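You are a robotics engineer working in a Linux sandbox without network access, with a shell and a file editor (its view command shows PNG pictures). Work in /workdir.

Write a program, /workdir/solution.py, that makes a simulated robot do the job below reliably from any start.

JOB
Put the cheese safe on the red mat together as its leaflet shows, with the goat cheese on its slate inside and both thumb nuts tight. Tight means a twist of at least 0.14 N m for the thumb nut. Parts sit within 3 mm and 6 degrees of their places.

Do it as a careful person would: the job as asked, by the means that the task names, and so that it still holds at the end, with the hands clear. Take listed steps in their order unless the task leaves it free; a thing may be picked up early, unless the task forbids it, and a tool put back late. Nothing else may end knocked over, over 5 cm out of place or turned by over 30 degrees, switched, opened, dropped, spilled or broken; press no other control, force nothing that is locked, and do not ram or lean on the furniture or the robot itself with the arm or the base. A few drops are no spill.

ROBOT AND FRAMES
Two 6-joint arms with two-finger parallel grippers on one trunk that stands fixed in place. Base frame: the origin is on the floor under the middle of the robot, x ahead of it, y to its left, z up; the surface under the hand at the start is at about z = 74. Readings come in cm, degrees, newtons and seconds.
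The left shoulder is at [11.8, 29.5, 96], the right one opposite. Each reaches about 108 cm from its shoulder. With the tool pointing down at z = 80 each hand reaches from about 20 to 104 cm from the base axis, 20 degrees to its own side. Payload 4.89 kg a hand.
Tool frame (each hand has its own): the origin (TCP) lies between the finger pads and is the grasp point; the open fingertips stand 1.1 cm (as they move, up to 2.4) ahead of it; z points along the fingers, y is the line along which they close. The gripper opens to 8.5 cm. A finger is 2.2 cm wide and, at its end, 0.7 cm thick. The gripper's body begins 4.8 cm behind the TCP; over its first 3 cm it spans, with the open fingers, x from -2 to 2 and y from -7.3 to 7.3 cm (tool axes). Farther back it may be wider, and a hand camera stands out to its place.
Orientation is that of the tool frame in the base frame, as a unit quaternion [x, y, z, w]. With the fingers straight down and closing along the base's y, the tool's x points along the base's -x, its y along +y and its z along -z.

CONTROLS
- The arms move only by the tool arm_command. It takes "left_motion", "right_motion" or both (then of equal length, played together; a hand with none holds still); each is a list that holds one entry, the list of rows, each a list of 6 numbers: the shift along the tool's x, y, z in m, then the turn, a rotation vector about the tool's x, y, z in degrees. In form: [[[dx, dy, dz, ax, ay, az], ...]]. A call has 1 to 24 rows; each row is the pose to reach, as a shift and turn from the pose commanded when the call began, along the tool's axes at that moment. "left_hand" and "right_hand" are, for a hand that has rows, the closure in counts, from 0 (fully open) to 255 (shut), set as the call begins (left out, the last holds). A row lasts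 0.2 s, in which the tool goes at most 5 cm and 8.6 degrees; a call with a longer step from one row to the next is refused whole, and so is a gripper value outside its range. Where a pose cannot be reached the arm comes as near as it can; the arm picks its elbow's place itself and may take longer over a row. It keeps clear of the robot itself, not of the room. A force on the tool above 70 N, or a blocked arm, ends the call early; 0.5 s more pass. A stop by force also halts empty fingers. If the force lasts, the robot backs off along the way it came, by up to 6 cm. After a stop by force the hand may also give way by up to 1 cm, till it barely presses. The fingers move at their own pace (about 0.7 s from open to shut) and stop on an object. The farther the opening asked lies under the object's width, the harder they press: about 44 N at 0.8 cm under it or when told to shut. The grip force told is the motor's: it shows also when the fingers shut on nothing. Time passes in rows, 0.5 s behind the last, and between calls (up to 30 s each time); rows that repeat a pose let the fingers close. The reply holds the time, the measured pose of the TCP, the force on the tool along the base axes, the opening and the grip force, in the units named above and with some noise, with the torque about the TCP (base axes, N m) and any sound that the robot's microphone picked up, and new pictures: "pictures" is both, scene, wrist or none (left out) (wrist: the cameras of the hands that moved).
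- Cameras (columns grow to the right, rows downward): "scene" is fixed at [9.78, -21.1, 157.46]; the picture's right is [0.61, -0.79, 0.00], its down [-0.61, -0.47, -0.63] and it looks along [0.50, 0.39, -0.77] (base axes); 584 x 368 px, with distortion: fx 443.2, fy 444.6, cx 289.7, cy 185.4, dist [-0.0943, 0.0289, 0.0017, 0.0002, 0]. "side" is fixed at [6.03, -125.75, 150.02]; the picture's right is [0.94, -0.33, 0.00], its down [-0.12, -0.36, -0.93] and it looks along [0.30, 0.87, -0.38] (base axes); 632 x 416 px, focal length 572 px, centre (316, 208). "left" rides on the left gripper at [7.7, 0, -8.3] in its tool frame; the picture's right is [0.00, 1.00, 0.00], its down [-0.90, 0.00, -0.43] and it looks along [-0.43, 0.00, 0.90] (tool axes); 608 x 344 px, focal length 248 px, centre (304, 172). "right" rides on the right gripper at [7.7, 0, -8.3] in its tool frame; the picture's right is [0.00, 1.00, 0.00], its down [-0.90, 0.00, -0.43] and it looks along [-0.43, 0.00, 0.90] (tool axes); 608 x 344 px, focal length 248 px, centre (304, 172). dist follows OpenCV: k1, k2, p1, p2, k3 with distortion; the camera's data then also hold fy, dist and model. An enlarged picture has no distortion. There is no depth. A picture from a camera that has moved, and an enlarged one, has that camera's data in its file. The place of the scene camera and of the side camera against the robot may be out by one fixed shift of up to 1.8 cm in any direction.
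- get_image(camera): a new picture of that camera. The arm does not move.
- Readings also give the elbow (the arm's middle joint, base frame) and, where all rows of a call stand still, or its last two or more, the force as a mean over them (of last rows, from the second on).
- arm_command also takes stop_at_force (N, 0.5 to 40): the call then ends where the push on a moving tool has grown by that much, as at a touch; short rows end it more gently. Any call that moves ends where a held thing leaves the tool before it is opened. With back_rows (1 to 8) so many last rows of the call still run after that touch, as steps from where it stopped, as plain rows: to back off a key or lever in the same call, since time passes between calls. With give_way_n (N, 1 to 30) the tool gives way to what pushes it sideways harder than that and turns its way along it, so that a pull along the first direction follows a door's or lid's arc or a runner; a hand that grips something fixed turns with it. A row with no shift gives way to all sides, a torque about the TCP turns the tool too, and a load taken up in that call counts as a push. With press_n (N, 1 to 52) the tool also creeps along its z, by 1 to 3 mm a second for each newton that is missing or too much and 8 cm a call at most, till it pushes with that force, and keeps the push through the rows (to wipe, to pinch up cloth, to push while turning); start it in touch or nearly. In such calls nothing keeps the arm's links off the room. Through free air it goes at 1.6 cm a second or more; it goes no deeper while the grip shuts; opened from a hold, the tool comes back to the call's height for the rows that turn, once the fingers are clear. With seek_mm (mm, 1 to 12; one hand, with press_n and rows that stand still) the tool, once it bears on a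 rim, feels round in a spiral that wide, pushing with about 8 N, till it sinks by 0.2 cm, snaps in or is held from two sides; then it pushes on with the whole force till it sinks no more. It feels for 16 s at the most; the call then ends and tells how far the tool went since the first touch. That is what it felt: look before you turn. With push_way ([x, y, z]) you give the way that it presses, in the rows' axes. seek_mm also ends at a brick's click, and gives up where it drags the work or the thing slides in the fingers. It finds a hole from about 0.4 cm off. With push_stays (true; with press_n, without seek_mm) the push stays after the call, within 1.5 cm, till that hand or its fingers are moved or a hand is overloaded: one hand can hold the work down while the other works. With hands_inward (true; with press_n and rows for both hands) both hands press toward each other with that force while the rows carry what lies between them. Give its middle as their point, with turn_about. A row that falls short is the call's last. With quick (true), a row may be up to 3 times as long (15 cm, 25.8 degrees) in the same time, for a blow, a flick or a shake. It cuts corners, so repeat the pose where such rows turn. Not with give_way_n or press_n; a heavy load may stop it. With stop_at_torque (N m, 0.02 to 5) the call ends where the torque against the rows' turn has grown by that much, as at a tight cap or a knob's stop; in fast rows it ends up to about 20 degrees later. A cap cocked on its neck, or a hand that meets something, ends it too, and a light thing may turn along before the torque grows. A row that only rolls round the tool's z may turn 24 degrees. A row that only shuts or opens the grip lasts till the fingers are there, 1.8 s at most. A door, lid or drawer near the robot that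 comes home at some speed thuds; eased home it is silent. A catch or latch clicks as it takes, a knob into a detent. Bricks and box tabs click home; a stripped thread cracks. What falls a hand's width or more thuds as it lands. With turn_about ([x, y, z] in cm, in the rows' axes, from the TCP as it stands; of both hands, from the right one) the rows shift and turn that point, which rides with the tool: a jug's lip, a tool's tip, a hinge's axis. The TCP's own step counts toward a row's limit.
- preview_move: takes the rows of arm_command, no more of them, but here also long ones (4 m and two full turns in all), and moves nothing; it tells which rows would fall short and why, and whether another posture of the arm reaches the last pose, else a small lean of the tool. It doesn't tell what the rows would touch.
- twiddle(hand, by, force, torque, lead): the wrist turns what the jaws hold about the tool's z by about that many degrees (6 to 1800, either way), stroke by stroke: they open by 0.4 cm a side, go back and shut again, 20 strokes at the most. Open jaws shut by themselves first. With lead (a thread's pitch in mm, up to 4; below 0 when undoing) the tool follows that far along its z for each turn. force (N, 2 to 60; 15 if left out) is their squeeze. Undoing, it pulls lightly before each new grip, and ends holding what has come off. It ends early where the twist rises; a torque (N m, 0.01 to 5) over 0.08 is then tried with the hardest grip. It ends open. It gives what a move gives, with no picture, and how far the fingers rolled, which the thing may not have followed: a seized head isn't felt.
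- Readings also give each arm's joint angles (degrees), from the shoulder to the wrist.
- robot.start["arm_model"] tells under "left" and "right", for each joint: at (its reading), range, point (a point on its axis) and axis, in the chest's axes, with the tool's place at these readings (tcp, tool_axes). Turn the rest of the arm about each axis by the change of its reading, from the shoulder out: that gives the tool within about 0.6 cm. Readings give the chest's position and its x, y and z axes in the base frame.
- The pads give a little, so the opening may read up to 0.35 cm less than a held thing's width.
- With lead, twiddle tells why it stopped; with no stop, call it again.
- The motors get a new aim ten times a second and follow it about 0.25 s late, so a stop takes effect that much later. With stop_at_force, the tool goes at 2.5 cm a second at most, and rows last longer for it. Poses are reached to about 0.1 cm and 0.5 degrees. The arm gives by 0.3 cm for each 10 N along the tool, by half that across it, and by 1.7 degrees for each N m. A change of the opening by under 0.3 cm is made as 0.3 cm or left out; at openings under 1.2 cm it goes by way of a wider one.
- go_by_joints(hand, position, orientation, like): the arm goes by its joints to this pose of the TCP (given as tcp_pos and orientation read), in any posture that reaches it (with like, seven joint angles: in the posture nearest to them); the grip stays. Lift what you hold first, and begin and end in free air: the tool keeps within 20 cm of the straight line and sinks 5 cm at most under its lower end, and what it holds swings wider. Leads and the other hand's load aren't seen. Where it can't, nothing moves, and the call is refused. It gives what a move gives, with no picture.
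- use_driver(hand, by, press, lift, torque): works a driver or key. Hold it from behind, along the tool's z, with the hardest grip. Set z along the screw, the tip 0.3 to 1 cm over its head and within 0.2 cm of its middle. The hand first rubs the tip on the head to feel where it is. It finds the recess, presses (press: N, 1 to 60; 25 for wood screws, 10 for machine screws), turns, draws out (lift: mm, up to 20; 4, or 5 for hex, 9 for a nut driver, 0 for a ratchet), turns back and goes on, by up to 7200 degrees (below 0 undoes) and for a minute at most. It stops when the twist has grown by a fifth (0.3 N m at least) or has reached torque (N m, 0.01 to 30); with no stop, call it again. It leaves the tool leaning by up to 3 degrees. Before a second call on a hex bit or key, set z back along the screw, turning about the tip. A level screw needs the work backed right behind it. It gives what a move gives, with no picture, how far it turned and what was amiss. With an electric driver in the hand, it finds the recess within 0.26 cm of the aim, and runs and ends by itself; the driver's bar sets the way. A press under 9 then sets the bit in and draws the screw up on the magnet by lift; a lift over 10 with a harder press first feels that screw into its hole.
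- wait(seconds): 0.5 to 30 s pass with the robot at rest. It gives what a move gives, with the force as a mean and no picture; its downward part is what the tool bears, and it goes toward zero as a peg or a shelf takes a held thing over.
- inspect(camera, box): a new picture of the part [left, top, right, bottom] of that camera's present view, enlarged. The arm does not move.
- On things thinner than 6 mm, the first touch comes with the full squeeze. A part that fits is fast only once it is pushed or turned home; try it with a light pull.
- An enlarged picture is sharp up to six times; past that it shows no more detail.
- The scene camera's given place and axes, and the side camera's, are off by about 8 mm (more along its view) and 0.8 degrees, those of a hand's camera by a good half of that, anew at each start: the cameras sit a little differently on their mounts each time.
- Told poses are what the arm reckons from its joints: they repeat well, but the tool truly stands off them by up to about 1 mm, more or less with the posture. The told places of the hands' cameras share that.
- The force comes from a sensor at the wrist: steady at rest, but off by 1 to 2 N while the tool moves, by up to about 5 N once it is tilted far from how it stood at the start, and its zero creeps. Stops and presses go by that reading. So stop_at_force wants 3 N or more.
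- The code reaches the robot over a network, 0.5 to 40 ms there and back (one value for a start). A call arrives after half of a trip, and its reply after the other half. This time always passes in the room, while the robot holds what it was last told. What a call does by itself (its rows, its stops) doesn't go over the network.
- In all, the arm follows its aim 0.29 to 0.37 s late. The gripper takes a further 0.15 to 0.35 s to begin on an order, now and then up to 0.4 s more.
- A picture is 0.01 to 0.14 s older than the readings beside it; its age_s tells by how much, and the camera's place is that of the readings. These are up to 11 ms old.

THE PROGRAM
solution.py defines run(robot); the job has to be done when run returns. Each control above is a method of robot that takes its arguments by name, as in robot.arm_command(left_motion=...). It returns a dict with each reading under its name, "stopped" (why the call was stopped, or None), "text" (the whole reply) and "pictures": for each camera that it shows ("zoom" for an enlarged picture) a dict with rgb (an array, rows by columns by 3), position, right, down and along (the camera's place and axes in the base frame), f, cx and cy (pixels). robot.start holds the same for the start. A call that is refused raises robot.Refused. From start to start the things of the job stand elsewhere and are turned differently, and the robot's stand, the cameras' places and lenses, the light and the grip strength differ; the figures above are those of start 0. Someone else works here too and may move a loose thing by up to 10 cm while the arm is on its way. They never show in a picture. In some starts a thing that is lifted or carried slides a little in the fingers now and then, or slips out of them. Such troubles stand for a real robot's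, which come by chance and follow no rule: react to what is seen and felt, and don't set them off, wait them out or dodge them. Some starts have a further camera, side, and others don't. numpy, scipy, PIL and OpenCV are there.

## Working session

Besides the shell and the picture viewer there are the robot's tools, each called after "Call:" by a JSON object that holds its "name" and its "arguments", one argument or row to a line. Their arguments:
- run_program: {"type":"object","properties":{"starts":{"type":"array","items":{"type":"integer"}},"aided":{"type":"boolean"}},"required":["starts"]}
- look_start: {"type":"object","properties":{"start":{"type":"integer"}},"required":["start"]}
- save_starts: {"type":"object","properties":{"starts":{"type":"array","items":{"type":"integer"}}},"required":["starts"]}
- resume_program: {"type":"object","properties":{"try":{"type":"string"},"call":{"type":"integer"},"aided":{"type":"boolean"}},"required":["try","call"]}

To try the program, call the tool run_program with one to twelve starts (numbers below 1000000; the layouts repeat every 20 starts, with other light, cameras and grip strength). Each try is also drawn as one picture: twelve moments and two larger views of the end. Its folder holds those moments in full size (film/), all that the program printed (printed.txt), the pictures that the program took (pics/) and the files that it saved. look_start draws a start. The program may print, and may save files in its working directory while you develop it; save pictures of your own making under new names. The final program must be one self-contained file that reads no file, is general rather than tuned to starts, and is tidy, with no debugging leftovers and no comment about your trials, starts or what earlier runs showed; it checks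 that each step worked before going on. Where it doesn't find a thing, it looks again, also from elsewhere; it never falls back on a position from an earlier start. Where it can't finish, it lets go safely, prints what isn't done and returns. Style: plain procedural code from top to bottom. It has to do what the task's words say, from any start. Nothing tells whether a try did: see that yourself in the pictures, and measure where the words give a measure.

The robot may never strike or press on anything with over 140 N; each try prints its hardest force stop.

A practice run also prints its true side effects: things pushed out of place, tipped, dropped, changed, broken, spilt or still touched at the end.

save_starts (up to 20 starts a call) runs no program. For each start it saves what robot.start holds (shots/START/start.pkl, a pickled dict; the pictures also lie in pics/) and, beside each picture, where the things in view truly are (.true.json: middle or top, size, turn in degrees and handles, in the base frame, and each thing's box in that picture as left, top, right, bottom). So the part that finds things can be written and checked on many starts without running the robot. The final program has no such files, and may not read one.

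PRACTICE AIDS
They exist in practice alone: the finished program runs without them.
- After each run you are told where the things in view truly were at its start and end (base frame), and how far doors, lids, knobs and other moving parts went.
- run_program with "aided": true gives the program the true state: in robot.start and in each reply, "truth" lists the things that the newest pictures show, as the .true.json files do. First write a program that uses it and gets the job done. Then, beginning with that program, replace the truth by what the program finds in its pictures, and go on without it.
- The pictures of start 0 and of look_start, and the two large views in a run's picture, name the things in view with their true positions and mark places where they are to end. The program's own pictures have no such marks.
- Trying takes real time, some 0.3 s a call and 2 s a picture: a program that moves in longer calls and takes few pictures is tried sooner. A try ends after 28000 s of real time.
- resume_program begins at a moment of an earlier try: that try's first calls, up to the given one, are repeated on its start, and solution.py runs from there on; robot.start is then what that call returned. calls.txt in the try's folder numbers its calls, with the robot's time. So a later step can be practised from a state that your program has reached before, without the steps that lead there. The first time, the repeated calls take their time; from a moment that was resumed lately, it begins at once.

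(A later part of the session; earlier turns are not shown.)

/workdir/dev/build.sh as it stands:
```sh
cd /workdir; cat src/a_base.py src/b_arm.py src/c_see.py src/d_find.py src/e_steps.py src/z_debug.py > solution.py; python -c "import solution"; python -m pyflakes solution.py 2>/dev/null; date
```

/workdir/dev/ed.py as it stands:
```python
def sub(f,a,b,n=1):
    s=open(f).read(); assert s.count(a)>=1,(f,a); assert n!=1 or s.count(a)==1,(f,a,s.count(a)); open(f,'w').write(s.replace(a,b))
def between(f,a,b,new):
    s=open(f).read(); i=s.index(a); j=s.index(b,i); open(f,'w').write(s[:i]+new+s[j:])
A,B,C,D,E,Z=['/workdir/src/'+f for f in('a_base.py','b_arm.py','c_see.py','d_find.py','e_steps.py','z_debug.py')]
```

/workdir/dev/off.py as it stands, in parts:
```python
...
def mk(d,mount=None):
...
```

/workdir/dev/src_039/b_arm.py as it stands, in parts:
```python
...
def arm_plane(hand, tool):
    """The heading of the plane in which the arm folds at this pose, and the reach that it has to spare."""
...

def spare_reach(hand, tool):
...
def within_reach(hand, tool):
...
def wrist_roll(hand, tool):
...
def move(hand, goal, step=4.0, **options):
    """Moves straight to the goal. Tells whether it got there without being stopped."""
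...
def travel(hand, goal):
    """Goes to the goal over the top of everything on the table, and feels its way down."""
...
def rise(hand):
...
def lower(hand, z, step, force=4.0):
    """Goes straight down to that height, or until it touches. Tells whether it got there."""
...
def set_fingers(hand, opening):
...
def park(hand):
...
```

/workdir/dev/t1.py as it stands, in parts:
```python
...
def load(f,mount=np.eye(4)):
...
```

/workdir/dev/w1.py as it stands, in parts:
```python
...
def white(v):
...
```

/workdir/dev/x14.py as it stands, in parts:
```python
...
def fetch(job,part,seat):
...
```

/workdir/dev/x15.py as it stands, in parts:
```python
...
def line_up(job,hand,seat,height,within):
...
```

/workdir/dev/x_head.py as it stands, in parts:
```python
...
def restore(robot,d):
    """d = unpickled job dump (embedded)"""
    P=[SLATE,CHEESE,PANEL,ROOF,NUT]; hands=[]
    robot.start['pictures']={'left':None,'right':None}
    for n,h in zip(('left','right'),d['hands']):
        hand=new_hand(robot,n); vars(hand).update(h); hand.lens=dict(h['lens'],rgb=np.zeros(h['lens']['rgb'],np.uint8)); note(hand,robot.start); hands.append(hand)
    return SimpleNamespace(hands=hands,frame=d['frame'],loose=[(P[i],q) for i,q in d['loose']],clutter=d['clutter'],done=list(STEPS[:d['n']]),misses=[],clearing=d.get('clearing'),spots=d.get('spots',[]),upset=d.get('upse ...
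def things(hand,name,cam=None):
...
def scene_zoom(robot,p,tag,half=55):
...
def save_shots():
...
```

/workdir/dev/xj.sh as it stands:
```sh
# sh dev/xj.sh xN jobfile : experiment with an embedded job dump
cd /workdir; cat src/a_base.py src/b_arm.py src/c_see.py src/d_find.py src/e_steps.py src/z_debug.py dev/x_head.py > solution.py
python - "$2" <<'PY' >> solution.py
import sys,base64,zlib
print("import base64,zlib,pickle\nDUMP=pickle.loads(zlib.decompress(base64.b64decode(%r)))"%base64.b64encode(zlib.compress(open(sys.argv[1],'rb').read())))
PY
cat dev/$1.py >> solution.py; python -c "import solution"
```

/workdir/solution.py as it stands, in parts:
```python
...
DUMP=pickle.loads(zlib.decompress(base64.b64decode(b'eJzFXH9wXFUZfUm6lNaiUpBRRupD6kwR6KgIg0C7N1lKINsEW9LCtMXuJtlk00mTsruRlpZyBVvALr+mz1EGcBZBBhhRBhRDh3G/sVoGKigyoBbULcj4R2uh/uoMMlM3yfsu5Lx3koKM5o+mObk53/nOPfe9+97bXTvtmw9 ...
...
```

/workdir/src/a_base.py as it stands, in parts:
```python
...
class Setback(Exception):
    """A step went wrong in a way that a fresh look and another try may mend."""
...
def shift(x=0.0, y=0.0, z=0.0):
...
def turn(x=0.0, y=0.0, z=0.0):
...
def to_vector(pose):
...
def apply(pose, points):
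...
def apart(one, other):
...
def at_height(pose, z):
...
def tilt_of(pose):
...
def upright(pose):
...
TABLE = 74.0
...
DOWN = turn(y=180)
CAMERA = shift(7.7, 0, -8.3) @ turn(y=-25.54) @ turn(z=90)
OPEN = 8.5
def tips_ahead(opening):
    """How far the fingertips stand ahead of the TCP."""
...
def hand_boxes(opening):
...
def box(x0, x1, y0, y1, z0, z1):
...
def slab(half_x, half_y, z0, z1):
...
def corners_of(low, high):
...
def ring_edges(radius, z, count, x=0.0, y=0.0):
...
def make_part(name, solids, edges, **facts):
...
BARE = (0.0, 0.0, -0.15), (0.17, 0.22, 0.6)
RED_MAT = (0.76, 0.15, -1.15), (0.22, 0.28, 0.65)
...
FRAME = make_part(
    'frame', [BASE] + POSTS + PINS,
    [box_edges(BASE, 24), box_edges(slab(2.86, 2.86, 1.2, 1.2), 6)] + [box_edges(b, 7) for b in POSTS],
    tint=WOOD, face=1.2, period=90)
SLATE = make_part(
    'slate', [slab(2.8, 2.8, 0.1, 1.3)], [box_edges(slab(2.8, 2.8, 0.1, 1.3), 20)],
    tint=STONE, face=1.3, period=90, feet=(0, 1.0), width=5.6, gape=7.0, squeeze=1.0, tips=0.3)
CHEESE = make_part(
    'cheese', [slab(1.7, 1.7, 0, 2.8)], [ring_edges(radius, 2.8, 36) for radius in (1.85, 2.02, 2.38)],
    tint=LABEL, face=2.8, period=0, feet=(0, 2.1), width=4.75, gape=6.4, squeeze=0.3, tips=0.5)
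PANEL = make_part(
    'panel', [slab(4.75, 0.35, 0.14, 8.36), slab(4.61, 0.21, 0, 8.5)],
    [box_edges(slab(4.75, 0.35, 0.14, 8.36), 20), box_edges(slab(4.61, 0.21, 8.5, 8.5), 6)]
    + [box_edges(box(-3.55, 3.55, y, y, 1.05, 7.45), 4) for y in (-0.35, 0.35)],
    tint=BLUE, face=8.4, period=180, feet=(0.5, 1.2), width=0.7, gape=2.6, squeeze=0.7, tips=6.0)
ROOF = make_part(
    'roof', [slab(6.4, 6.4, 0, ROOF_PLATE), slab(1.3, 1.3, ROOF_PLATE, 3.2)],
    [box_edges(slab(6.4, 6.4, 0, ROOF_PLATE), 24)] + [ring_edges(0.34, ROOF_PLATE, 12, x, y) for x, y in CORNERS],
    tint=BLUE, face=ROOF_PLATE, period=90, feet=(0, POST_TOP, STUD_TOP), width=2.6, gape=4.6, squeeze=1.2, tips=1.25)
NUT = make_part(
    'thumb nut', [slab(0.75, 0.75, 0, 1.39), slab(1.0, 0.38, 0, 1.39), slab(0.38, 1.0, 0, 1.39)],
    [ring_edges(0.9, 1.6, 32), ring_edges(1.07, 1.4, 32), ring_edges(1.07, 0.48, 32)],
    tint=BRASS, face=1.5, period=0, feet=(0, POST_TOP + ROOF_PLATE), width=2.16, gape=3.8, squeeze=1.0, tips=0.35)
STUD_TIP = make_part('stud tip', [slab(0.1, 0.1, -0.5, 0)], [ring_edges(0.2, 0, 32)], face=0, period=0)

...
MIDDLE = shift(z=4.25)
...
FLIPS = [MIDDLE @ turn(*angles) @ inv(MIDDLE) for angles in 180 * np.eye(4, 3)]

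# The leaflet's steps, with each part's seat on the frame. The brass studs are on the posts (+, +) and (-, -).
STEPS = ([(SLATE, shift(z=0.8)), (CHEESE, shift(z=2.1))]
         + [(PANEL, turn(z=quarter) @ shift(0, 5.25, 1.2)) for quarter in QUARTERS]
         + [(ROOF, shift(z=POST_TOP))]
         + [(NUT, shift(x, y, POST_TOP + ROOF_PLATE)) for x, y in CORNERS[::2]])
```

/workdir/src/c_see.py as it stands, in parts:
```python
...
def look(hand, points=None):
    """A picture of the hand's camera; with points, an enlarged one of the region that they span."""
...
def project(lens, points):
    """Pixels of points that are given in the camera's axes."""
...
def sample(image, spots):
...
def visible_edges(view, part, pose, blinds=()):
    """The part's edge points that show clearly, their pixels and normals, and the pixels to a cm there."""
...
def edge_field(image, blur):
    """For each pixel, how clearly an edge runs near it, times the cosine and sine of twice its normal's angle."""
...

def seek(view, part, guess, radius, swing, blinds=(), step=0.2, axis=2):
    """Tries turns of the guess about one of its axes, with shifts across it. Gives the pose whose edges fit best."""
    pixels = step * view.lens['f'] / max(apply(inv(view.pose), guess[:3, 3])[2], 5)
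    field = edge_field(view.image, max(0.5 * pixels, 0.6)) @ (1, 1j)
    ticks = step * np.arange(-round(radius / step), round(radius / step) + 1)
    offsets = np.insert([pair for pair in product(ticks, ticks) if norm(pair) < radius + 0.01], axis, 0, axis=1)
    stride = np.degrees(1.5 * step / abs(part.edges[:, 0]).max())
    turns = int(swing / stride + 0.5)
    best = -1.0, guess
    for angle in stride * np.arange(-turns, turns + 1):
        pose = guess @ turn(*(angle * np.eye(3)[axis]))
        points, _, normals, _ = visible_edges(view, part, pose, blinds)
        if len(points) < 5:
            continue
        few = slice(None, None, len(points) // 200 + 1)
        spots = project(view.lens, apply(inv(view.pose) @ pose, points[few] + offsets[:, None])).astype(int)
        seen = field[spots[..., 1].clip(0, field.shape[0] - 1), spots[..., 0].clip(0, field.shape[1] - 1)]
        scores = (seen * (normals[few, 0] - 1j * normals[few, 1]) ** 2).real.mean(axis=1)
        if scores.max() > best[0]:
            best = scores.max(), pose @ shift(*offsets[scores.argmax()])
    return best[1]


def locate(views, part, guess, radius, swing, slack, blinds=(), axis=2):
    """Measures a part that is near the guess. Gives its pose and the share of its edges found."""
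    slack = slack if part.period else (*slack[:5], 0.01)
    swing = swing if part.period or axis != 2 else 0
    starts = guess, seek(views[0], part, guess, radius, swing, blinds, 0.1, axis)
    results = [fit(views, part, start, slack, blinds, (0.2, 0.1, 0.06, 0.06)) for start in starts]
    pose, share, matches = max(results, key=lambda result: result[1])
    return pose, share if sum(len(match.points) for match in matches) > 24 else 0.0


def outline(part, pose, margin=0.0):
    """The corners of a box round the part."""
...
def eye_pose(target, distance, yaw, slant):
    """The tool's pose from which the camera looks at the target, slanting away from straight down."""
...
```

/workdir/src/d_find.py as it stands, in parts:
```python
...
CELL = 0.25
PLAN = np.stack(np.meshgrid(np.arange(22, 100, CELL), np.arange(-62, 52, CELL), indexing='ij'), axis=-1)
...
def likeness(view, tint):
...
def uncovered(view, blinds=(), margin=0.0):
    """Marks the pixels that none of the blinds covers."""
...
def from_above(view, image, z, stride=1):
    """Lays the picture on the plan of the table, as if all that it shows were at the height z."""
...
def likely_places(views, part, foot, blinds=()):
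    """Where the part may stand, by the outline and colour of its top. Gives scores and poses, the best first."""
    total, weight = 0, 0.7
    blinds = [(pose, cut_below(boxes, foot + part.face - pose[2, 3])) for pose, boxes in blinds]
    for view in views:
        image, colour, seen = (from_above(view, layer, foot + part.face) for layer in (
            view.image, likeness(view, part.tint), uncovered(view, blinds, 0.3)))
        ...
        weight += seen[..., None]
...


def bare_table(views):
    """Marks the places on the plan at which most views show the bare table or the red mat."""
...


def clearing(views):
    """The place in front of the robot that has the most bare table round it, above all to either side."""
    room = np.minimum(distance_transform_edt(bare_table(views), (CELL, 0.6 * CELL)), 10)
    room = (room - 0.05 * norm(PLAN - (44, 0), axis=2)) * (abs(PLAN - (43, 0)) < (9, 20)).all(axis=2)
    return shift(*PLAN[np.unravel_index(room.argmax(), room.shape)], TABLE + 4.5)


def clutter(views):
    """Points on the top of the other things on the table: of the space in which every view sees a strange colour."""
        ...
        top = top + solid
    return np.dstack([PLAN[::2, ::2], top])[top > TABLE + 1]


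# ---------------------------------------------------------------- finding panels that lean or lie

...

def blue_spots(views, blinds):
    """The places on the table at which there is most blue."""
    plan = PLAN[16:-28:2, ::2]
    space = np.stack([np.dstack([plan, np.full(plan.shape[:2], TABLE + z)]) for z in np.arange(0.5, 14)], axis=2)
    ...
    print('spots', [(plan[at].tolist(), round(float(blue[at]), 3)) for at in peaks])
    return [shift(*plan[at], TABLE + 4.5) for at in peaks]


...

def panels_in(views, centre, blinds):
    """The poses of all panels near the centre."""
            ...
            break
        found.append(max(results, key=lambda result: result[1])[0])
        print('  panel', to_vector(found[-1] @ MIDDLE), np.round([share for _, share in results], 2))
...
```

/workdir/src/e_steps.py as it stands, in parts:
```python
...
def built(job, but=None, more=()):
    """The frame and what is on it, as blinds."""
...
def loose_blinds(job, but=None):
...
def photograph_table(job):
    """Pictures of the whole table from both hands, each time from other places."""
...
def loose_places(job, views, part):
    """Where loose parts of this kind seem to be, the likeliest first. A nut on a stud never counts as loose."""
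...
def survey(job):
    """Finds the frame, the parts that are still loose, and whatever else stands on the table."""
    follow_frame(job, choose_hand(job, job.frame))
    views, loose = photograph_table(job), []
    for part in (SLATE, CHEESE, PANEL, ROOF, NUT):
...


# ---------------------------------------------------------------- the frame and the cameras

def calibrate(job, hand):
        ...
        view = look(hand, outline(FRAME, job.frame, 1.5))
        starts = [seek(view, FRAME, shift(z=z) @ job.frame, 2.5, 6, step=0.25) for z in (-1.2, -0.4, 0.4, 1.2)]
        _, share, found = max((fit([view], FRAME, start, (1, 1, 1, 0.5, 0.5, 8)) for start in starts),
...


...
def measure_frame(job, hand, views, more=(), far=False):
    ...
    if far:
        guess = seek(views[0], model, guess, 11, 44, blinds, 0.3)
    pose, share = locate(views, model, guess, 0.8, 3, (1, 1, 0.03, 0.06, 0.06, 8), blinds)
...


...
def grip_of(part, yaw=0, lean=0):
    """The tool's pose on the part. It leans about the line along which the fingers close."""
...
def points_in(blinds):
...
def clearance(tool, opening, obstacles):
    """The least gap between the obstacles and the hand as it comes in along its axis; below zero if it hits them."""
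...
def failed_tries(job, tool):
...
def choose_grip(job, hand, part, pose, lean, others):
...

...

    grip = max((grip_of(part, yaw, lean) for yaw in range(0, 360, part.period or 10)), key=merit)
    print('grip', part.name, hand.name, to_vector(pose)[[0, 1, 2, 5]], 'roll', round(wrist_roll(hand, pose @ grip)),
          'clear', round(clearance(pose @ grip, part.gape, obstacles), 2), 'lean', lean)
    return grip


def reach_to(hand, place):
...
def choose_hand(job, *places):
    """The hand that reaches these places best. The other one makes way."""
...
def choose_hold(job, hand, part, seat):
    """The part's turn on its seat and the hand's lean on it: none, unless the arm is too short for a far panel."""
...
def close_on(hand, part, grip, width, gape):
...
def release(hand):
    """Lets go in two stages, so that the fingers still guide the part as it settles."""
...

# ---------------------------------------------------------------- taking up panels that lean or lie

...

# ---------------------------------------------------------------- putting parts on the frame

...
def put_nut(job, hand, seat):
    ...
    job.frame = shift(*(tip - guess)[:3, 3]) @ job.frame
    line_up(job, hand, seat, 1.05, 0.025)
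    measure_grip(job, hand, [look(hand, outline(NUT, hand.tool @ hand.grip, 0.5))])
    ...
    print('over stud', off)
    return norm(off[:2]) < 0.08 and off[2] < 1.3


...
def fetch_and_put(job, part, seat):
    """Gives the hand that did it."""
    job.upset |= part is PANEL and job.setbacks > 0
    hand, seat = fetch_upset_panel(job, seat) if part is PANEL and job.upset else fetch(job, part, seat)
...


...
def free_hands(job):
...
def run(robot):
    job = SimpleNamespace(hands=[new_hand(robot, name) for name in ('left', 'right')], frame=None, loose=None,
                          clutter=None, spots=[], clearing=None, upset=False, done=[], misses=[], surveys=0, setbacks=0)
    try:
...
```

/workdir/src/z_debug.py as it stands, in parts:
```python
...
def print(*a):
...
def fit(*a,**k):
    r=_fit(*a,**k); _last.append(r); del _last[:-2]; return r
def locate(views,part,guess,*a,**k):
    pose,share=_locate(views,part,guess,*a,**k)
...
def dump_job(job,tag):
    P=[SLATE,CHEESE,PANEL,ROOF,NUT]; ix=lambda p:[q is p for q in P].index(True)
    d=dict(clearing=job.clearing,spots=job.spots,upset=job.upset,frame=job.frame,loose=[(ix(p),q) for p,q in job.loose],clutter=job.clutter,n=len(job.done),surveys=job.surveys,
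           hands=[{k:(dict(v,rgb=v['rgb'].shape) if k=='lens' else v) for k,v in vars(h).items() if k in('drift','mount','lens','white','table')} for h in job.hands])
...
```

Call:
{"name": "resume_program", "arguments": {
  "try": "050_start105",
  "call": 540,
  "aided": true
}}

```text
start 105: the program ran to its end; ended at 1162 s after 31 calls; force stops 0; side effects: cs nut1 is still touched; picture: runs/056_start105/film.png
truly, at the start (base frame, cm): cheese safe frame middle [55.8, 5.3, 79.7], turned -96.0 degrees; cheese slate middle [71.2, -27.3, 74.6], turned 86.0 degrees; goat cheese box middle [64.6, -9.7, 75.4], turned -130.0 degrees; gauze panel middle [49.4, 23.8, 78.7], turned -101.0 degrees; gauze panel middle [53.5, 23.0, 78.7], turned -101.0 degrees; gauze panel middle [57.7, 22.3, 78.7], turned -101.0 degrees; gauze panel middle [61.8, 21.5, 78.7], turned -101.0 degrees; cheese safe roof middle [39.9, -18.9, 75.6], turned 70.0 degrees; thumb nut middle [66.0, 1.2, 74.8], turned 59.0 degrees; thumb nut middle [71.1, 8.7, 74.8], turned -75.0 degrees; small valve middle [57.0, 40.0, 77.7], turned -40.0 degrees; transformer cover middle [68.0, 38.5, 76.3], turned -90.0 degrees; small valve middle [51.0, 40.0, 77.7], turned -125.0 degrees; control knob middle [57.5, 33.7, 74.9], turned -130.0 degrees; short valve holder middle [54.0, 40.0, 74.8], turned -90.0 degrees; control knob middle [51.0, 33.7, 74.9], turned -30.0 degrees
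truly, at the end (base frame, cm): cheese safe frame middle [56.1, 5.5, 79.7], turned -97.0 degrees; cheese slate middle [56.1, 5.6, 75.4], turned 173.0 degrees; goat cheese box middle [56.1, 5.8, 77.5], turned -123.0 degrees; gauze panel middle [50.9, 6.3, 79.4], turned 82.0 degrees; gauze panel middle [55.4, 0.4, 79.4], turned 172.0 degrees; gauze panel middle [61.3, 4.8, 79.4], turned 82.0 degrees; gauze panel middle [56.8, 10.7, 79.4], turned -7.0 degrees; cheese safe roof middle [56.1, 5.5, 85.4], turned 82.0 degrees; thumb nut middle [67.0, 0.9, 74.8], turned 38.0 degrees; thumb nut middle [60.7, -0.5, 86.1], turned 56.0 degrees; leaflet middle [86.7, 3.9, 87.3], turned -89.0 degrees; panel holder middle [55.6, 22.6, 74.8], turned -101.0 degrees; grinder spring middle [54.0, -28.5, 75.0], turned -90.0 degrees; grinding ring middle [52.0, -55.0, 74.9], turned -90.0 degrees; grinder body middle [64.0, -33.5, 78.3], turned -90.0 degrees; grinder spindle middle [57.0, -45.0, 80.7], turned -90.0 degrees
[0.01 0.08 1.44] [-1.1, 0.5, -0.7] f [55.8, 5.3] -96.0 ch [55.8, 5.3] nut [60.7, -0.6, 86.8] 1
[0.06 0.19 1.22] [-1.3, 0.4, -1.0] f [55.8, 5.3] -96.0 ch [55.8, 5.3] nut [60.8, -0.5, 86.5] 1
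[-0.08  0.14  1.21] [-0.9, 0.6, -1.0] f [55.8, 5.3] -96.0 ch [55.8, 5.3] nut [60.6, -0.5, 86.5] 0
[0.03 0.11 0.99] [-0.7, 0.7, -0.6] f [55.8, 5.3] -96.0 ch [55.8, 5.3] nut [60.7, -0.5, 86.3] 0
[-0.04  0.26  0.98] [-0.6, 0.2, -0.9] f [55.8, 5.3] -96.0 ch [55.8, 5.3] nut [60.7, -0.4, 86.3] 0
[-0.04  0.12  0.94] [0.6, -1.1, -2.0] f [56.1, 5.5] -97.0 ch [56.1, 5.7] nut [60.7, -0.5, 86.2] 1
[-0.01  0.11  0.9 ] [0.8, -0.1, -2.1] f [56.1, 5.5] -97.0 ch [56.1, 5.7] nut [60.7, -0.6, 86.2] 1
[0.03 0.09 0.85] [0.7, 0.2, -2.1] f [56.1, 5.5] -97.0 ch [56.1, 5.7] nut [60.8, -0.6, 86.2] 0
[0.01 0.16 0.84] [0.9, -1.1, -2.4] f [56.1, 5.5] -97.0 ch [56.1, 5.8] nut [60.7, -0.5, 86.1] 0
[0.02 0.15 0.8 ] [2.0, -1.1, -0.3] f [56.1, 5.5] -97.0 ch [56.1, 5.8] nut [60.8, -0.5, 86.1] 0
[0.04 0.17 0.77] [2.1, -0.5, 0.8] f [56.1, 5.5] -97.0 ch [56.1, 5.8] nut [60.8, -0.5, 86.1] 0
[0.03 0.18 0.77] [3.8, -1.2, 4.4] f [56.1, 5.5] -97.0 ch [56.1, 5.8] nut [60.8, -0.5, 86.1] 0
```

```bash
cd /workdir; cp -r src dev/src_050; cat > /tmp/e1.py <<'EOF'
exec(open('dev/ed.py').read())
# parts
sub(A,"STUD_TIP = make_part(",'''TUMBLED_NUT = make_part(
    'tumbled nut', [slab(0.58, 0.58, -0.94, 0.66)] + [slab(x, y, -0.46, 0.46) for x, y in (
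        (1.03, 0.28), (0.92, 0.53), (0.75, 0.75), (0.53, 0.92), (0.28, 1.03))],
    [ring_edges(radius, z, 32) for radius, z in ((0.9, 0.66), (1.07, 0.46), (1.07, -0.46), (0.82, -0.94), (0.32, -0.94))],
    face=0.66, period=0)
STUD_TIP = make_part(''')
sub(A,"# The leaflet's steps",'''# The middle of a nut that stands, is upside down or lies on its side, and which of its axes is then vertical.
NUT_RESTS = (shift(z=0.94), 2), (shift(z=0.66) @ turn(y=180), 2), (shift(z=1.07) @ turn(y=90), 0)

# The leaflet's steps''')
# seek over several views
between(C,"def seek(view,","def locate(",'''def seek(views, part, guess, radius, swing, blinds=(), step=0.2, axis=2):
    """Tries turns of the guess about one of its axes, with shifts across it. Gives the pose whose edges fit best."""
    pixels = [step * view.lens['f'] / max(apply(inv(view.pose), guess[:3, 3])[2], 5) for view in views]
    fields = [edge_field(view.image, max(0.5 * size, 0.6)) @ (1, 1j) for view, size in zip(views, pixels)]
    ticks = step * np.arange(-round(radius / step), round(radius / step) + 1)
    offsets = np.insert([pair for pair in product(ticks, ticks) if norm(pair) < radius + 0.01], axis, 0, axis=1)
    stride = np.degrees(1.5 * step / abs(part.edges[:, 0]).max())
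    turns = int(swing / stride + 0.5)
    best = -1.0, guess
    for angle in stride * np.arange(-turns, turns + 1):
        pose, hits = guess @ turn(*(angle * np.eye(3)[axis])), []
        for view, field in zip(views, fields):
            points, _, normals, _ = visible_edges(view, part, pose, blinds)
            few = slice(None, None, len(points) // 200 + 1)
            spots = project(view.lens, apply(inv(view.pose) @ pose, points[few] + offsets[:, None])).astype(int)
            seen = field[spots[..., 1].clip(0, field.shape[0] - 1), spots[..., 0].clip(0, field.shape[1] - 1)]
            hits.append((seen * (normals[few, 0] - 1j * normals[few, 1]) ** 2).real)
        hits = np.hstack(hits)
        if hits.shape[1] >= 5 and hits.mean(axis=1).max() > best[0]:
            best = hits.mean(axis=1).max(), pose @ shift(*offsets[hits.mean(axis=1).argmax()])
    return best[1]


''')
sub(C,"seek(views[0], part","seek(views[:1], part")
sub(E,"seek(view, FRAME","seek([view], FRAME")
sub(E,"seek(views[0], model","seek(views[:1], model")
# leaflets
between(D,"def bare_table(views):","def clearing(",'''def ground(views, *tints):
    """Marks the places on the plan at which most views show one of these tints."""
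    votes = [(np.max([likeness(view, tint) for tint in tints], axis=0) - 0.5) * uncovered(view) for view in views]
    return cv2.medianBlur(sum(from_above(view, vote, TABLE) for view, vote in zip(views, votes)), 5) > 0.2


def table_ends(views):
    """The x of the table's near edge, and of the red mat's far edge, behind which the leaflets lean."""
    near = np.argmax(ground(views, BARE, RED_MAT)[:, 120:-80].mean(axis=1) > 0.4)
    far = len(PLAN) - 1 - np.argmax(ground(views, RED_MAT)[::-1].sum(axis=1) > 10 / CELL)
    return PLAN[[near, far], 0, 0]


''')
sub(D,"distance_transform_edt(bare_table(views), (CELL","distance_transform_edt(ground(views, BARE, RED_MAT), (CELL")
between(D,"def clutter(views):","    for view in views:",'''def clutter(views, near, far):
    """Points on the leaflets and on top of other things: of the space in which every view sees a strange colour."""
    floor, masks = (np.eye(4), [box(near - 25, near + 1.5, -90, 90, TABLE, TABLE)]), []
''')
sub(D,"    return np.dstack([PLAN[::2, ::2], top])","    top = np.maximum(top, TABLE + np.minimum(1.7 * (PLAN[::2, ::2, 0] - far - 2), 27))\n    return np.dstack([PLAN[::2, ::2], top])")
sub(D,"def blue_spots(views, blinds):","def blue_spots(views, blinds, far):")
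sub(D,"plan = PLAN[16:-28:2, ::2]","plan = PLAN[(PLAN[:, 0, 0] > 26) & (PLAN[:, 0, 0] < far + 2)][::2, ::2]")
sub(D,"# ---------------------------------------------------------------- finding panels that lean or lie","# ---------------------------------------------------------------- finding panels and nuts that have fallen")
sub(D,"def panels_in(views",'''def levelled(panel):
    """A panel that lies nearly flat is pressed flat by the first touch."""
    tilt = np.degrees(np.cross(panel[:3, 1] * np.sign(panel[2, 1]), (0, 0, 1)))
    middle = shift(*(panel @ MIDDLE)[:3, 3])
    return middle @ turn(*tilt) @ inv(middle) @ panel if norm(tilt) < 7 else panel


def panels_in(views''')
sub(D,"found.append(max(results, key=lambda result: result[1])[0])","found.append(levelled(max(results, key=lambda result: result[1])[0]))")
open(D,'a').write('''

def nut_in(views, spot, blinds):
    """The pose of the middle of a nut that rests near the spot in any way, or None."""
    results = []
    for rest, axis in NUT_RESTS:
        guess = seek(views, TUMBLED_NUT, spot @ rest, 1.8, 180 * (axis == 0), blinds, 0.12, axis)
        slack = (0.5, 0.5, 0.5, 8, 1, 0.01) if axis == 0 else (0.5, 0.5, 0.5, 1, 1, 0.01)
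        results.append(fit(views, TUMBLED_NUT, guess, slack, blinds, (0.2, 0.1, 0.06, 0.06)))
    print('  nut', [(round(share, 2), sum(len(m.points) for m in matches)) for _, share, matches in results])
    pose, share, matches = max(results, key=lambda result: result[1])
    return pose if share > 0.65 and sum(len(match.points) for match in matches) > 60 else None
''')
# survey
between(E,"    views, loose = photograph_table(job), []","# ---------------------------------------------------------------- the frame and",'''    views, loose, places = photograph_table(job), [], {}
    for part in (SLATE, CHEESE, PANEL, ROOF, NUT):
        count = sum(other is part for other, _ in STEPS[len(job.done):])
        places[part.name] = loose_places(job, views, part)[:5] if count else []
        loose += [(part, pose) for pose in places[part.name][:count]]
    near, far = table_ends(views)
    job.loose, job.clutter, job.clearing = loose, clutter(views, near, far), clearing(views)
    job.nut_spots = places[NUT.name]
    job.panel_spots = blue_spots(views, built(job) + loose_blinds(job, but=PANEL), far) + places[PANEL.name][:4]


''')
sub(D,"return [shift(*plan[at], TABLE + 4.5) for at in peaks]","return [shift(*plan[at], TABLE) for at in peaks]")
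sub(D,"room.shape)], TABLE + 4.5)","room.shape)], TABLE)")
sub(E,"""    grip = max((grip_of(part, yaw, lean) for yaw in range(0, 360, part.period or 10)), key=merit)
""","""    grip = max((grip_of(part, yaw, lean) for yaw in range(0, 360, part.period or 10)), key=merit)
    if part is NUT and clearance(pose @ grip, part.gape, obstacles) < -0.2:
        raise Setback('there is no room for the hand over the thumb nut')
""")
between(E,"# ---------------------------------------------------------------- taking up panels","# ---------------------------------------------------------------- putting parts on the frame",'''# ---------------------------------------------------------------- taking up panels and nuts that have fallen

def look_round(job, hand, spot, radius, height):
    """Enlarged views from four sides of what is on a spot."""
    set_fingers(hand, OPEN)
    views, heading = [], arm_plane(hand, spot @ DOWN)[0]
    for roll in (-135, -45, 45, 135):
        tool = within_reach(hand, eye_pose(spot[:3, 3] + (0, 0, 4.5), 31, heading + roll, 32))
        while clearance(tool, OPEN, job.clutter) < 1:
            tool = within_reach(hand, shift(z=1) @ tool)
        with suppress(Setback):
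            travel(hand, tool)
        views.append(look(hand, spot[:3, 3] + corners_of((-radius, -radius, 0), (radius, radius, height))))
    return views


def things_around(job, middle, extent, more=()):
    """Points in all that stands on the table, but for the part with this middle and extent."""
    things = np.vstack([job.clutter - (0, 0, z) for z in range(0, 14, 2)])
    things = things[(things[:, 2] > TABLE) & (abs(apply(inv(middle), things)) > extent).any(axis=1)]
    return np.vstack([things, points_in([*built(job), *loose_blinds(job), *more])])


def strain(hand, tool):
    """How awkward a pose is for the arm."""
    tilt, roll = tilt_of(tool @ DOWN), abs(wrist_roll(hand, tool))
    return (tilt / 70) ** 2 + (roll / 300) ** 2 + 100 * (tilt > 66 or roll > 160 or spare_reach(hand, tool) < 1)


def best_hold(job, hand, holds):
    """The hold that leaves the hand most room and strains it least.

    A hold has a part, the tool's pose on the table (goal) and on the part (grip), the width between the fingers and
    their gape before, the things around and a merit of its own.
    """
    best = SimpleNamespace(merit=-50, part=None)
    for hold in holds:
        hold.merit -= strain(hand, hold.goal) + failed_tries(job, hold.goal)
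        if hold.merit + 0.8 > best.merit:
            way = [hold.goal] + [shift(z=z) @ hold.goal @ shift(z=-3) for z in (2, 5)]
            lowest = min(apply(hold.goal, corners_of(*limits))[:, 2].min() for limits in hand_boxes(OPEN)[6:])
            hold.merit += min(0.8, lowest - TABLE - 1.6, *(clearance(pose, hold.gape, hold.things) for pose in way))
            best = max(best, hold, key=lambda h: h.merit)
    print('hold', hand.name, round(best.merit, 2), *([] if best.part is None else
          [to_vector(best.goal @ DOWN), to_vector(best.grip @ TIPS @ DOWN), best.width, best.gape]))
    return best


def take_hold(job, hand, hold):
    """Comes in along the fingers and shuts them. A pinching fingertip is first set down on the gauze."""
    if not hold.part:
        raise Setback('there is no way to take hold of the part')
    pinch = hold.width != hold.part.width
    job.misses.append(hold.goal)
    set_fingers(hand, hold.gape)
    travel(hand, hold.goal @ shift(z=-3.2))
    try:
        if move(hand, hold.goal @ shift(z=-0.3 * pinch), 0.2, stop_at_force=3.5) and pinch:
            move(hand, hold.goal @ shift(z=0.3), 0.04, stop_at_force=3.5)
        elif (inv(hold.goal) @ hand.tool)[2, 3] < -0.45:
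            raise Setback(f'the hand met something on its way to the {hold.part.name}')
        if pinch:
            set_fingers(hand, hold.width - 0.25)
        close_on(hand, hold.part, hold.grip, hold.width, hold.gape)
    except Setback:
        back_away(hand)
        raise
    job.misses.pop()


def back_away(hand):
    move(hand, hand.tool @ shift(z=-4), 0.5)
    rise(hand)


def set_down(hand, goal, things):
    """Carries the part to the tool's goal, no higher than it must, and leaves it there."""
    way = np.linspace(hand.tool[:2, 3], goal[:2, 3], 12)
    height = things[norm(things[:, None, :2] - way, axis=2).min(axis=1) < 11, 2].max(initial=TABLE + 2) - TABLE + 2.5
    print('set down', height, to_vector(goal @ DOWN))
    move(hand, shift(z=1.5) @ hand.tool, 0.5)
    move(hand, at_height(hand.tool, max(hand.tool[2, 3], goal[2, 3] + height)), 2.5)
    move(hand, at_height(goal, hand.tool[2, 3]), 3.0)
    lower(hand, goal[2, 3] + 0.15, 0.4)
    release(hand)
    back_away(hand)


# Ways to hold a panel: the tool's pose on it, the width between the fingers and their gape before. A side rail is
# held by its faces, or pinched across, with one fingertip in the window's recess.
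TIPS = shift(z=tips_ahead(PANEL.width))
SIDE_GRIPS = [(shift(3.85, 0, z) @ turn(y=lean) @ DOWN @ inv(TIPS), PANEL.width, gape)
              for z in (3, 4.25, 5.5) for lean in (45, 55, 70, 90) for gape in (PANEL.gape, 1.4)]
PINCHES = [(shift(4.15, 0, z) @ turn(x=-90) @ DOWN @ turn(z=roll) @ inv(TIPS), 1.2, 2.4)
           for z in (4.25, 3, 5.5) for roll in (-90, 90)]


def top_grips(lean):
    return [(shift(z=0.3) @ grip_of(PANEL, 0, lean), PANEL.width, gape) for gape in (PANEL.gape, 1.5)]


def panel_holds(job, panels, grips, flips=FLIPS):
    holds = []
    for panel in panels:
        things = things_around(job, panel @ MIDDLE, (5.5, 1.2, 5),
                               [(other, PANEL.solids[:1]) for other in panels if other is not panel])
        holds += [SimpleNamespace(part=PANEL, goal=panel @ flip @ grip, grip=grip, width=width, gape=gape,
                                  things=things, merit=0.1 * gape - 0.1 * abs((grip @ TIPS)[2, 3] - 4.25))
                  for flip, (grip, width, gape) in product(flips, grips)]
    return holds


def panels_at(job, hand, spot):
    return panels_in(look_round(job, hand, spot, 9, 9), at_height(spot, TABLE + 4.5)[:3, 3],
                     built(job) + loose_blinds(job, but=PANEL))


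def lay_flat(job, hand, things):
    """Leaves the panel lying in the clearing, with its length along x."""
    rests = [turn(x=90)] + [turn(x=tip) @ turn(y=spin) for tip in (-30, 30) for spin in (0, 90)]
    panel = min((job.clearing @ MIDDLE @ rest @ inv(MIDDLE) @ flip for rest in rests for flip in FLIPS),
                key=lambda pose: strain(hand, pose @ inv(hand.grip)))
    set_down(hand, shift(z=hand.table - outline(PANEL, panel)[:, 2].min()) @ panel @ inv(hand.grip), things)


def tip_up(job, taker, lean):
    """The other hand pinches the panel in the clearing and tips it up, so that the taker gets its top rail."""
    giver = next(hand for hand in job.hands if hand is not taker)
    park(taker)
    lying = [panel @ flip for panel in panels_at(job, giver, job.clearing) for flip in FLIPS]
    lying = [panel for panel in lying if panel[2, 1] > 0.97 and panel[1, 2] * giver.side < -0.8]
    if not lying:
        raise Setback('the panel does not lie where it was put')
    hold, = panel_holds(job, lying[:1], PINCHES[1:2], [np.eye(4)])
    take_hold(job, giver, hold)
    raised = shift(z=1.2) @ lying[0] @ turn(x=-45)
    move(giver, shift(z=1.2) @ giver.tool, 0.4)
    if not move(giver, raised @ hold.grip, 0.5):
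        raise Setback('the panel could not be tipped up')
    take_hold(job, taker, best_hold(job, taker, panel_holds(job, [raised], top_grips(lean))))
    release(giver)
    back_away(giver)
    park(giver)


def fetch_upset_panel(job, seat):
    """Like fetch, for panels that may no longer stand upright in their holder."""
    job.loose = [item for item in job.loose if item[0] is not PANEL]
    spots = list(job.panel_spots)
    while spots:
        spot = spots.pop(0)
        hand = choose_hand(job, spot, job.frame @ seat)
        panels = panels_at(job, hand, spot)
        if not panels:
            job.panel_spots = [other for other in job.panel_spots if other is not spot]
            continue
        turned, lean = choose_hold(job, hand, PANEL, seat)
        top, side = (best_hold(job, hand, panel_holds(job, panels, grips))
                     for grips in (top_grips(lean), SIDE_GRIPS + PINCHES))
        if top.merit > min(side.merit, -0.4):
            take_hold(job, hand, top)
        else:
            take_hold(job, hand, side)
            lay_flat(job, hand, side.things)
            if side.width == PANEL.width:
                spots.insert(0, job.clearing)
                continue
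            hand = max(job.hands, key=lambda h: reach_to(h, job.frame @ seat))
            turned, lean = choose_hold(job, hand, PANEL, seat)
            tip_up(job, hand, lean)
        rise(hand)
        return hand, turned
    raise Setback('no panel is to be seen')


def nut_holds(job, nut, ground_z):
    """Holds across the nut's axis. Each has the lean at which it is set down: swung over if that helps it up."""
    things, holds = things_around(job, nut, (1.8, 1.8, 1.8)), []
    heading = np.degrees(np.arctan2(nut[1, 2], nut[0, 2]))
    for yaw, (lean, after) in product(range(0, 360, 15 if abs(nut[2, 2]) > 0.7 else 180),
                                      ((0, 0), (-25, -25), (25, 25), (-50, -50), (-50, 40), (40, -50))):
        tips = shift(*nut[:3, 3]) @ turn(z=heading + yaw) @ turn(y=lean) @ DOWN @ shift(z=0.6)
        tips[2, 3] = max(tips[2, 3], ground_z + 0.15 + 1.1 * abs(tips[2, 0]))
        goal = tips @ shift(z=-tips_ahead(NUT.width))
        holds.append(SimpleNamespace(part=NUT, goal=goal, grip=inv(nut @ inv(NUT_RESTS[0][0])) @ goal, width=NUT.width,
                                     gape=NUT.gape, things=things, after=after,
                                     merit=1.2 * (turn(y=after) @ DOWN @ inv(goal) @ nut)[2, 2]))
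    return holds


def stand_nut(job):
    """Brings a nut to the clearing and turns it, a quarter at a time, until it stands. Gives its pose."""
    job.loose = [item for item in job.loose if item[0] is not NUT]
    spots, handled = list(job.nut_spots), 0
    while spots and handled < 5:
        spot = spots.pop(0)
        hand = choose_hand(job, spot)
        nut = nut_in(look_round(job, hand, spot, 2.5, 2), shift(z=hand.table - TABLE) @ spot, built(job))
        if nut is None:
            continue
        if nut[2, 2] > 0.9 and apart(nut, job.clearing) < 4:
            return at_height(upright(nut), TABLE)
        hold = best_hold(job, hand, nut_holds(job, nut, spot[2, 3] + hand.table - TABLE))
        take_hold(job, hand, hold)
        attitude = turn(z=90 * hand.side * np.sign(hold.after or 1)) @ turn(y=hold.after) @ DOWN
        goal = at_height(job.clearing, hand.table + 0.95) @ attitude @ shift(*(inv(nut) @ hold.goal)[:3, 3] * 0)
        goal = goal @ shift(*-(inv(hold.goal) @ nut)[:3, 3])
        set_down(hand, goal, hold.things)
        spots, handled = [job.clearing], handled + 1
    raise Setback('no thumb nut could be stood up')


''')
sub(E,"""        goal = at_height(job.clearing, hand.table + 0.95) @ attitude @ shift(*(inv(nut) @ hold.goal)[:3, 3] * 0)
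        goal = goal @ shift(*-(inv(hold.goal) @ nut)[:3, 3])
        set_down(hand, goal, hold.things)
""","""        middle = at_height(job.clearing, hand.table + 0.95)
        set_down(hand, middle @ attitude @ shift(*-(inv(hold.goal) @ nut)[:3, 3]), hold.things)
""")
between(E,"    job.upset |= part is PANEL","    put = {",'''    if job.setbacks:
        job.upset.add(part.name)
    if part is NUT and part.name in job.upset:
        pose = stand_nut(job)
        job.loose.append((NUT, pose))
    hand, seat = fetch_upset_panel(job, seat) if part is PANEL and part.name in job.upset else fetch(job, part, seat)
''')
sub(E,"clutter=None, spots=[], clearing=None, upset=False, done=[], misses=[], surveys=0, setbacks=0)","clutter=None, clearing=None, panel_spots=[], nut_spots=[], upset=set(), done=[], misses=[],\n                          surveys=0, setbacks=0)")
sub(E,"line_up(job, hand, seat, 1.05, 0.025)","line_up(job, hand, seat, 1.22, 0.025)")
sub(E,"return norm(off[:2]) < 0.08 and off[2] < 1.3","return norm(off[:2]) < 0.08 and off[2] < 1.5 and norm(off[3:5]) < 3")
sub(Z,"spots=job.spots,upset","panel_spots=job.panel_spots,nut_spots=job.nut_spots,upset")
open(Z,'a').write('''_nut_in=nut_in
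def nut_in(views,spot,blinds):
    _m[0]+=1; r=_nut_in(views,spot,blinds)
    _pk.dump(([{k:x for k,x in vars(v).items() if k!='image'} for v in views],spot,blinds,r),open(f'nut{_m[0]}.pkl','wb'))
    print(f'NUT {_m[0]} t={_now[0]:.0f}',spot[:3,3],None if r is None else (r[:3,3],r[:3,2])); return r
''')
sub('dev/x_head.py',"spots=d.get('spots',[]),upset=d.get('upset',False)","panel_spots=d.get('panel_spots',[]),nut_spots=d.get('nut_spots',[]),upset=d.get('upset') or set()")
EOF
python /tmp/e1.py && sh dev/build.sh && python - <<'EOF'
exec(open('/workdir/dev/off.py').read())
for f in sorted(glob.glob('/workdir/runs/050_start*/survey2.pkl'))+sorted(glob.glob('/workdir/runs/039_start*/survey2.pkl')):
    vs,F,n=pickle.load(open(f,'rb')); vs=[mk(d) for d in vs]; print(f[-24:-12],table_ends(vs))
print(turn(y=25)@DOWN@CAMERA@[0,0,0,1])
EOF
awk '$2>1545 && $2<1570' runs/050_start104/calls.txt | tr '\n' ';'; ls runs/050_start104/job_8*
```

```text
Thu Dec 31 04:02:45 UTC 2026
050_start100 [24.5  74.75]
050_start101 [24.5  74.75]
050_start102 [25.75 74.75]
050_start103 [24.75 79.75]
050_start104 [25.   74.75]
050_start105 [25.   74.75]
/039_start56 [34.  89.5]
/039_start57 [24.75 79.75]
/039_start58 [24.5  79.75]
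/039_start59 [29.25 84.75]
[-3.471  0.    10.777  1.   ]
664 1545.5 s arm_command;665 1546.7 s arm_command;666 1548.5 s arm_command;667 1550.2 s arm_command;668 1551.6 s arm_command;669 1555.5 s arm_command;670 1559.1 s arm_command;671 1559.1 s get_image;672 1562.8 s arm_command;673 1565.7 s arm_command;674 1565.7 s get_image;675 1567.5 s arm_command;676 1567.6 s get_image;677 1569.4 s arm_command;678 1569.5 s get_image;runs/050_start104/job_8_1516.0.pkl
runs/050_start104/job_8_1583.4.pkl
runs/050_start104/job_8_1729.8.pkl
runs/050_start104/job_8_1797.8.pkl
runs/050_start104/job_8_1871.2.pkl
runs/050_start104/job_8_1941.5.pkl
runs/050_start104/job_8_2013.8.pkl
runs/050_start104/job_8_2082.2.pkl
```

```bash
cd /workdir; cat > /tmp/e1.py <<'EOF'
exec(open('dev/ed.py').read())
sub(E,"((0, 0), (-25, -25), (25, 25), (-50, -50), (-50, 40), (40, -50))","((0, 0), (-25, -25), (25, 25), (50, 50), (50, -40), (-40, 50))")
sub(E,"""        if nut[2, 2] > 0.9 and apart(nut, job.clearing) < 4:
            return at_height(upright(nut), TABLE)
        hold = best_hold(job, hand, nut_holds(job, nut, spot[2, 3] + hand.table - TABLE))
""","""        hold = best_hold(job, hand, nut_holds(job, nut, spot[2, 3] + hand.table - TABLE))
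        if hold.merit > 1.2 and hold.after == 0:
            return at_height(upright(nut), spot[2, 3])
""")
EOF
python /tmp/e1.py; cat > dev/x16.py <<'EOF'
def run(robot):
    job=restore(robot,DUMP); job.upset={NUT.name}
    try:
        survey(job)
        pose=stand_nut(job); _b.print('stands',pose[:3,3])
    except Setback as e: print('Setback:',e)
    finally: save_shots()
    free_hands(job)
_take=take_hold
def take_hold(job,hand,hold):
    try: _take(job,hand,hold)
    finally: scene_zoom(hand.robot,apply(hand.tool,(0,0,-2)),'',80); print('  took',_now[0],hand.reply[hand.name+'_joint angles'],hand.opening)
_rel=release
def release(hand):
    scene_zoom(hand.robot,apply(hand.tool,(0,0,-2)),'',80); _rel(hand)
EOF
sh dev/xj.sh x16 runs/050_start104/job_8_1583.4.pkl
```

```text
(no output)
```

Call:
{"name": "resume_program", "arguments": {
  "try": "050_start104",
  "call": 669
}}

```text
start 104: the program ran to its end; ended at 1774 s after 89 calls; force stops 0; side effects: none; picture: runs/057_start104/film.png
truly, at the start (base frame, cm): cheese safe frame middle [60.2, -0.1, 79.7], turned -102.0 degrees; cheese slate middle [69.5, -21.1, 74.6], turned 34.0 degrees; goat cheese box middle [67.2, -11.8, 75.4], turned -179.0 degrees; gauze panel middle [44.5, 15.8, 78.7], turned -93.0 degrees; gauze panel middle [48.7, 15.5, 78.7], turned -93.0 degrees; gauze panel middle [52.8, 15.3, 78.7], turned -93.0 degrees; gauze panel middle [57.0, 15.1, 78.7], turned -93.0 degrees; cheese safe roof middle [51.1, -17.8, 75.6], turned -23.0 degrees; thumb nut middle [41.7, -6.1, 74.8], turned -112.0 degrees; thumb nut middle [74.3, 6.5, 74.8], turned 73.0 degrees; small valve middle [57.0, 35.0, 77.7], turned -40.0 degrees; small valve middle [51.0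, 35.0, 77.7], turned -125.0 degrees; control knob middle [57.5, 28.7, 74.9], turned -130.0 degrees; transformer cover middle [68.0, 33.5, 76.3], turned -90.0 degrees; control knob middle [51.0, 28.7, 74.9], turned -30.0 degrees; short valve holder middle [54.0, 35.0, 74.8], turned -90.0 degrees
truly, at the end (base frame, cm): cheese safe frame middle [60.4, -0.4, 79.7], turned -104.0 degrees; cheese slate middle [60.3, -0.5, 75.4], turned 76.0 degrees; goat cheese box middle [60.4, -0.4, 77.5], turned 97.0 degrees; gauze panel middle [65.4, -1.7, 79.4], turned -104.0 degrees; gauze panel middle [61.6, 4.7, 79.4], turned -13.0 degrees; gauze panel middle [55.3, 0.8, 79.4], turned -104.0 degrees; gauze panel middle [59.2, -5.5, 79.4], turned -13.0 degrees; cheese safe roof middle [60.4, -0.4, 85.4], turned -13.0 degrees; thumb nut middle [64.3, -6.9, 85.5], turned -178.0 degrees; thumb nut middle [41.8, -5.9, 74.8], turned 79.0 degrees; small valve middle [51.0, 35.0, 77.7], turned -125.0 degrees; grinding cone middle [52.0, -40.0, 74.9], turned -90.0 degrees; valve amplifier middle [57.5, 50.0, 78.3], turned -90.0 degrees; grinder spindle middle [57.0, -50.0, 80.7], turned -90.0 degrees; grinding ring middle [52.0, -60.0, 74.9], turned -90.0 degrees; small valve middle [57.0, 35.0, 77.7], turned -40.0 degrees
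stands [41.76 -5.92 74.  ]
```

```bash
cd /workdir; grep -v "^  \[" runs/057_start104/log.txt | cut -c1-200
```

```text
spots [([66.25, 33.0], 0.034), ([48.75, 43.0], 0.024)]
SURVEY 6 [  60.22   -0.24 -101.31] [('thumb nut', [74.8, 2.8, 74.0, 0.0])] clearing [41.75 -6.  ]
  nut [(np.float64(0.45), 360), (np.float64(0.91), 469), (np.float64(0.34), 416)]
NUT 1 t=1604 [74.75  2.75 74.02] (array([74.83,  2.9 , 74.65]), array([-0.01, -0.  , -1.  ]))
hold left -1.36 [ 74.41   3.98  76.71 -23.85 -35.05 -65.54] [ -0.15  -0.38   0.73 -81.2  118.93  29.  ] 2.16 3.8
  took 1633.4 [8.9, 51.0, 0.0, 92.2, 166.1, 56.0, -52.4] 2.17
set down 16.525000000000006 [ 41.75  -3.93  76.13 -39.04  39.04  83.72]
  nut [(np.float64(0.48), 360), (np.float64(0.4), 480), (np.float64(0.8), 444)]
NUT 2 t=1690 [41.75 -6.   74.05] (array([41.86, -6.3 , 75.18]), array([-0.01, -1.  ,  0.01]))
hold right 1.39 [ 41.85  -7.68  76.59  39.33  38.87 -84.33] [  0.15   0.     0.46   0.01 -39.49   0.02] 2.16 3.8
  took 1718.9 [3.8, 36.4, 0.0, 141.4, 183.0, 39.9, 97.1] 2.17
set down 4.5 [ 41.75  -7.41  76.38  31.3  -31.3   85.99]
  nut [(np.float64(0.88), 360), (np.float64(0.5), 476), (np.float64(0.39), 436)]
NUT 3 t=1767 [41.75 -6.   74.05] (array([41.76, -5.92, 74.93]), array([ 0., -0.,  1.]))
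hold right 2.0 [41.76 -5.92 76.73  0.   -0.   29.81] [ 0.   -0.    0.31 -0.27  0.   29.81] 2.16 3.8
```

View /workdir/runs/057_start104/shots.jpg

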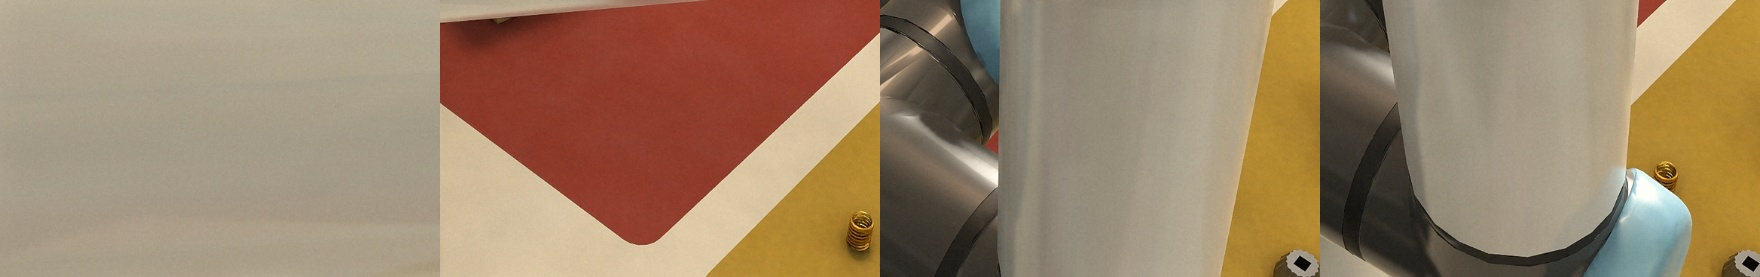

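```bash
cd /workdir; python - <<'EOF'
import json,glob
seen={}
for f in sorted(glob.glob('/workdir/shots/*/pics/*.true.json')):
    d=json.load(open(f)); L=d['things'] if 'things' in d else list(d.values())[0]
    for t in L:
        if 'leaf' in t['name']: seen[(f.split('/')[3],str(t.get('centre')))]=t
for k,t in list(seen.items())[:14]: print(k[0],{a:b for a,b in t.items() if a not in('box','name')})
print(len(seen))
EOF
python - <<'EOF'
exec(open('/workdir/dev/off.py').read())
# project candidate leaflet planes: rectify the survey's far views onto a slanted plane and compare
vs,F,n=pickle.load(open('/workdir/runs/050_start105/survey1.pkl','rb')); vs=[mk(d) for d in vs]
vs2,F,n=pickle.load(open('/workdir/runs/050_start105/survey2.pkl','rb')); vs=[mk(d) for d in vs2]
best=[]
for x0 in np.arange(75,84,0.25):
  for sl in np.arange(1.0,3.2,0.05):
    zz,yy=np.meshgrid(np.arange(1,9,0.1),np.arange(-12,18,0.1),indexing='ij'); P=np.dstack([x0+zz/sl,yy,TABLE+zz])
    I=[];W=[]
    for v in vs:
        s=project(v.lens,apply(inv(v.pose),P)); I.append(np.log(sample(v.image,s)[...,1].clip(3)/v.white[1])); W.append(sample(uncovered(v),s)>0.9)
    I=np.array(I);W=np.array(W)
    I=np.array([i-cv2.GaussianBlur(i,(0,0),8) for i in I]); num=0;den=0
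    for a in range(6):
        for b in range(a):
            w=W[a]&W[b]; num+=(I[a]*I[b])[w].sum(); den+=0.5*(I[a]**2+I[b]**2)[w].sum()
    best.append((num/(den+1e-9),x0,sl))
print(sorted(best)[-4:])
EOF
```

```text
13 {'centre': [88.4, -45.0, 87.3], 'size': [42.0, 19.3, 26.5], 'yaw': -90.0, 'tilt': 0, 'foot_top_z': [74.0, 100.5]}
1
[(np.float32(0.6942942), np.float64(76.75), np.float64(1.8500000000000008)), (np.float32(0.6956677), np.float64(76.5), np.float64(1.7000000000000006)), (np.float32(0.6974062), np.float64(76.75), np.float64(1.9500000000000008)), (np.float32(0.6983651), np.float64(76.75), np.float64(1.9000000000000008))]
```

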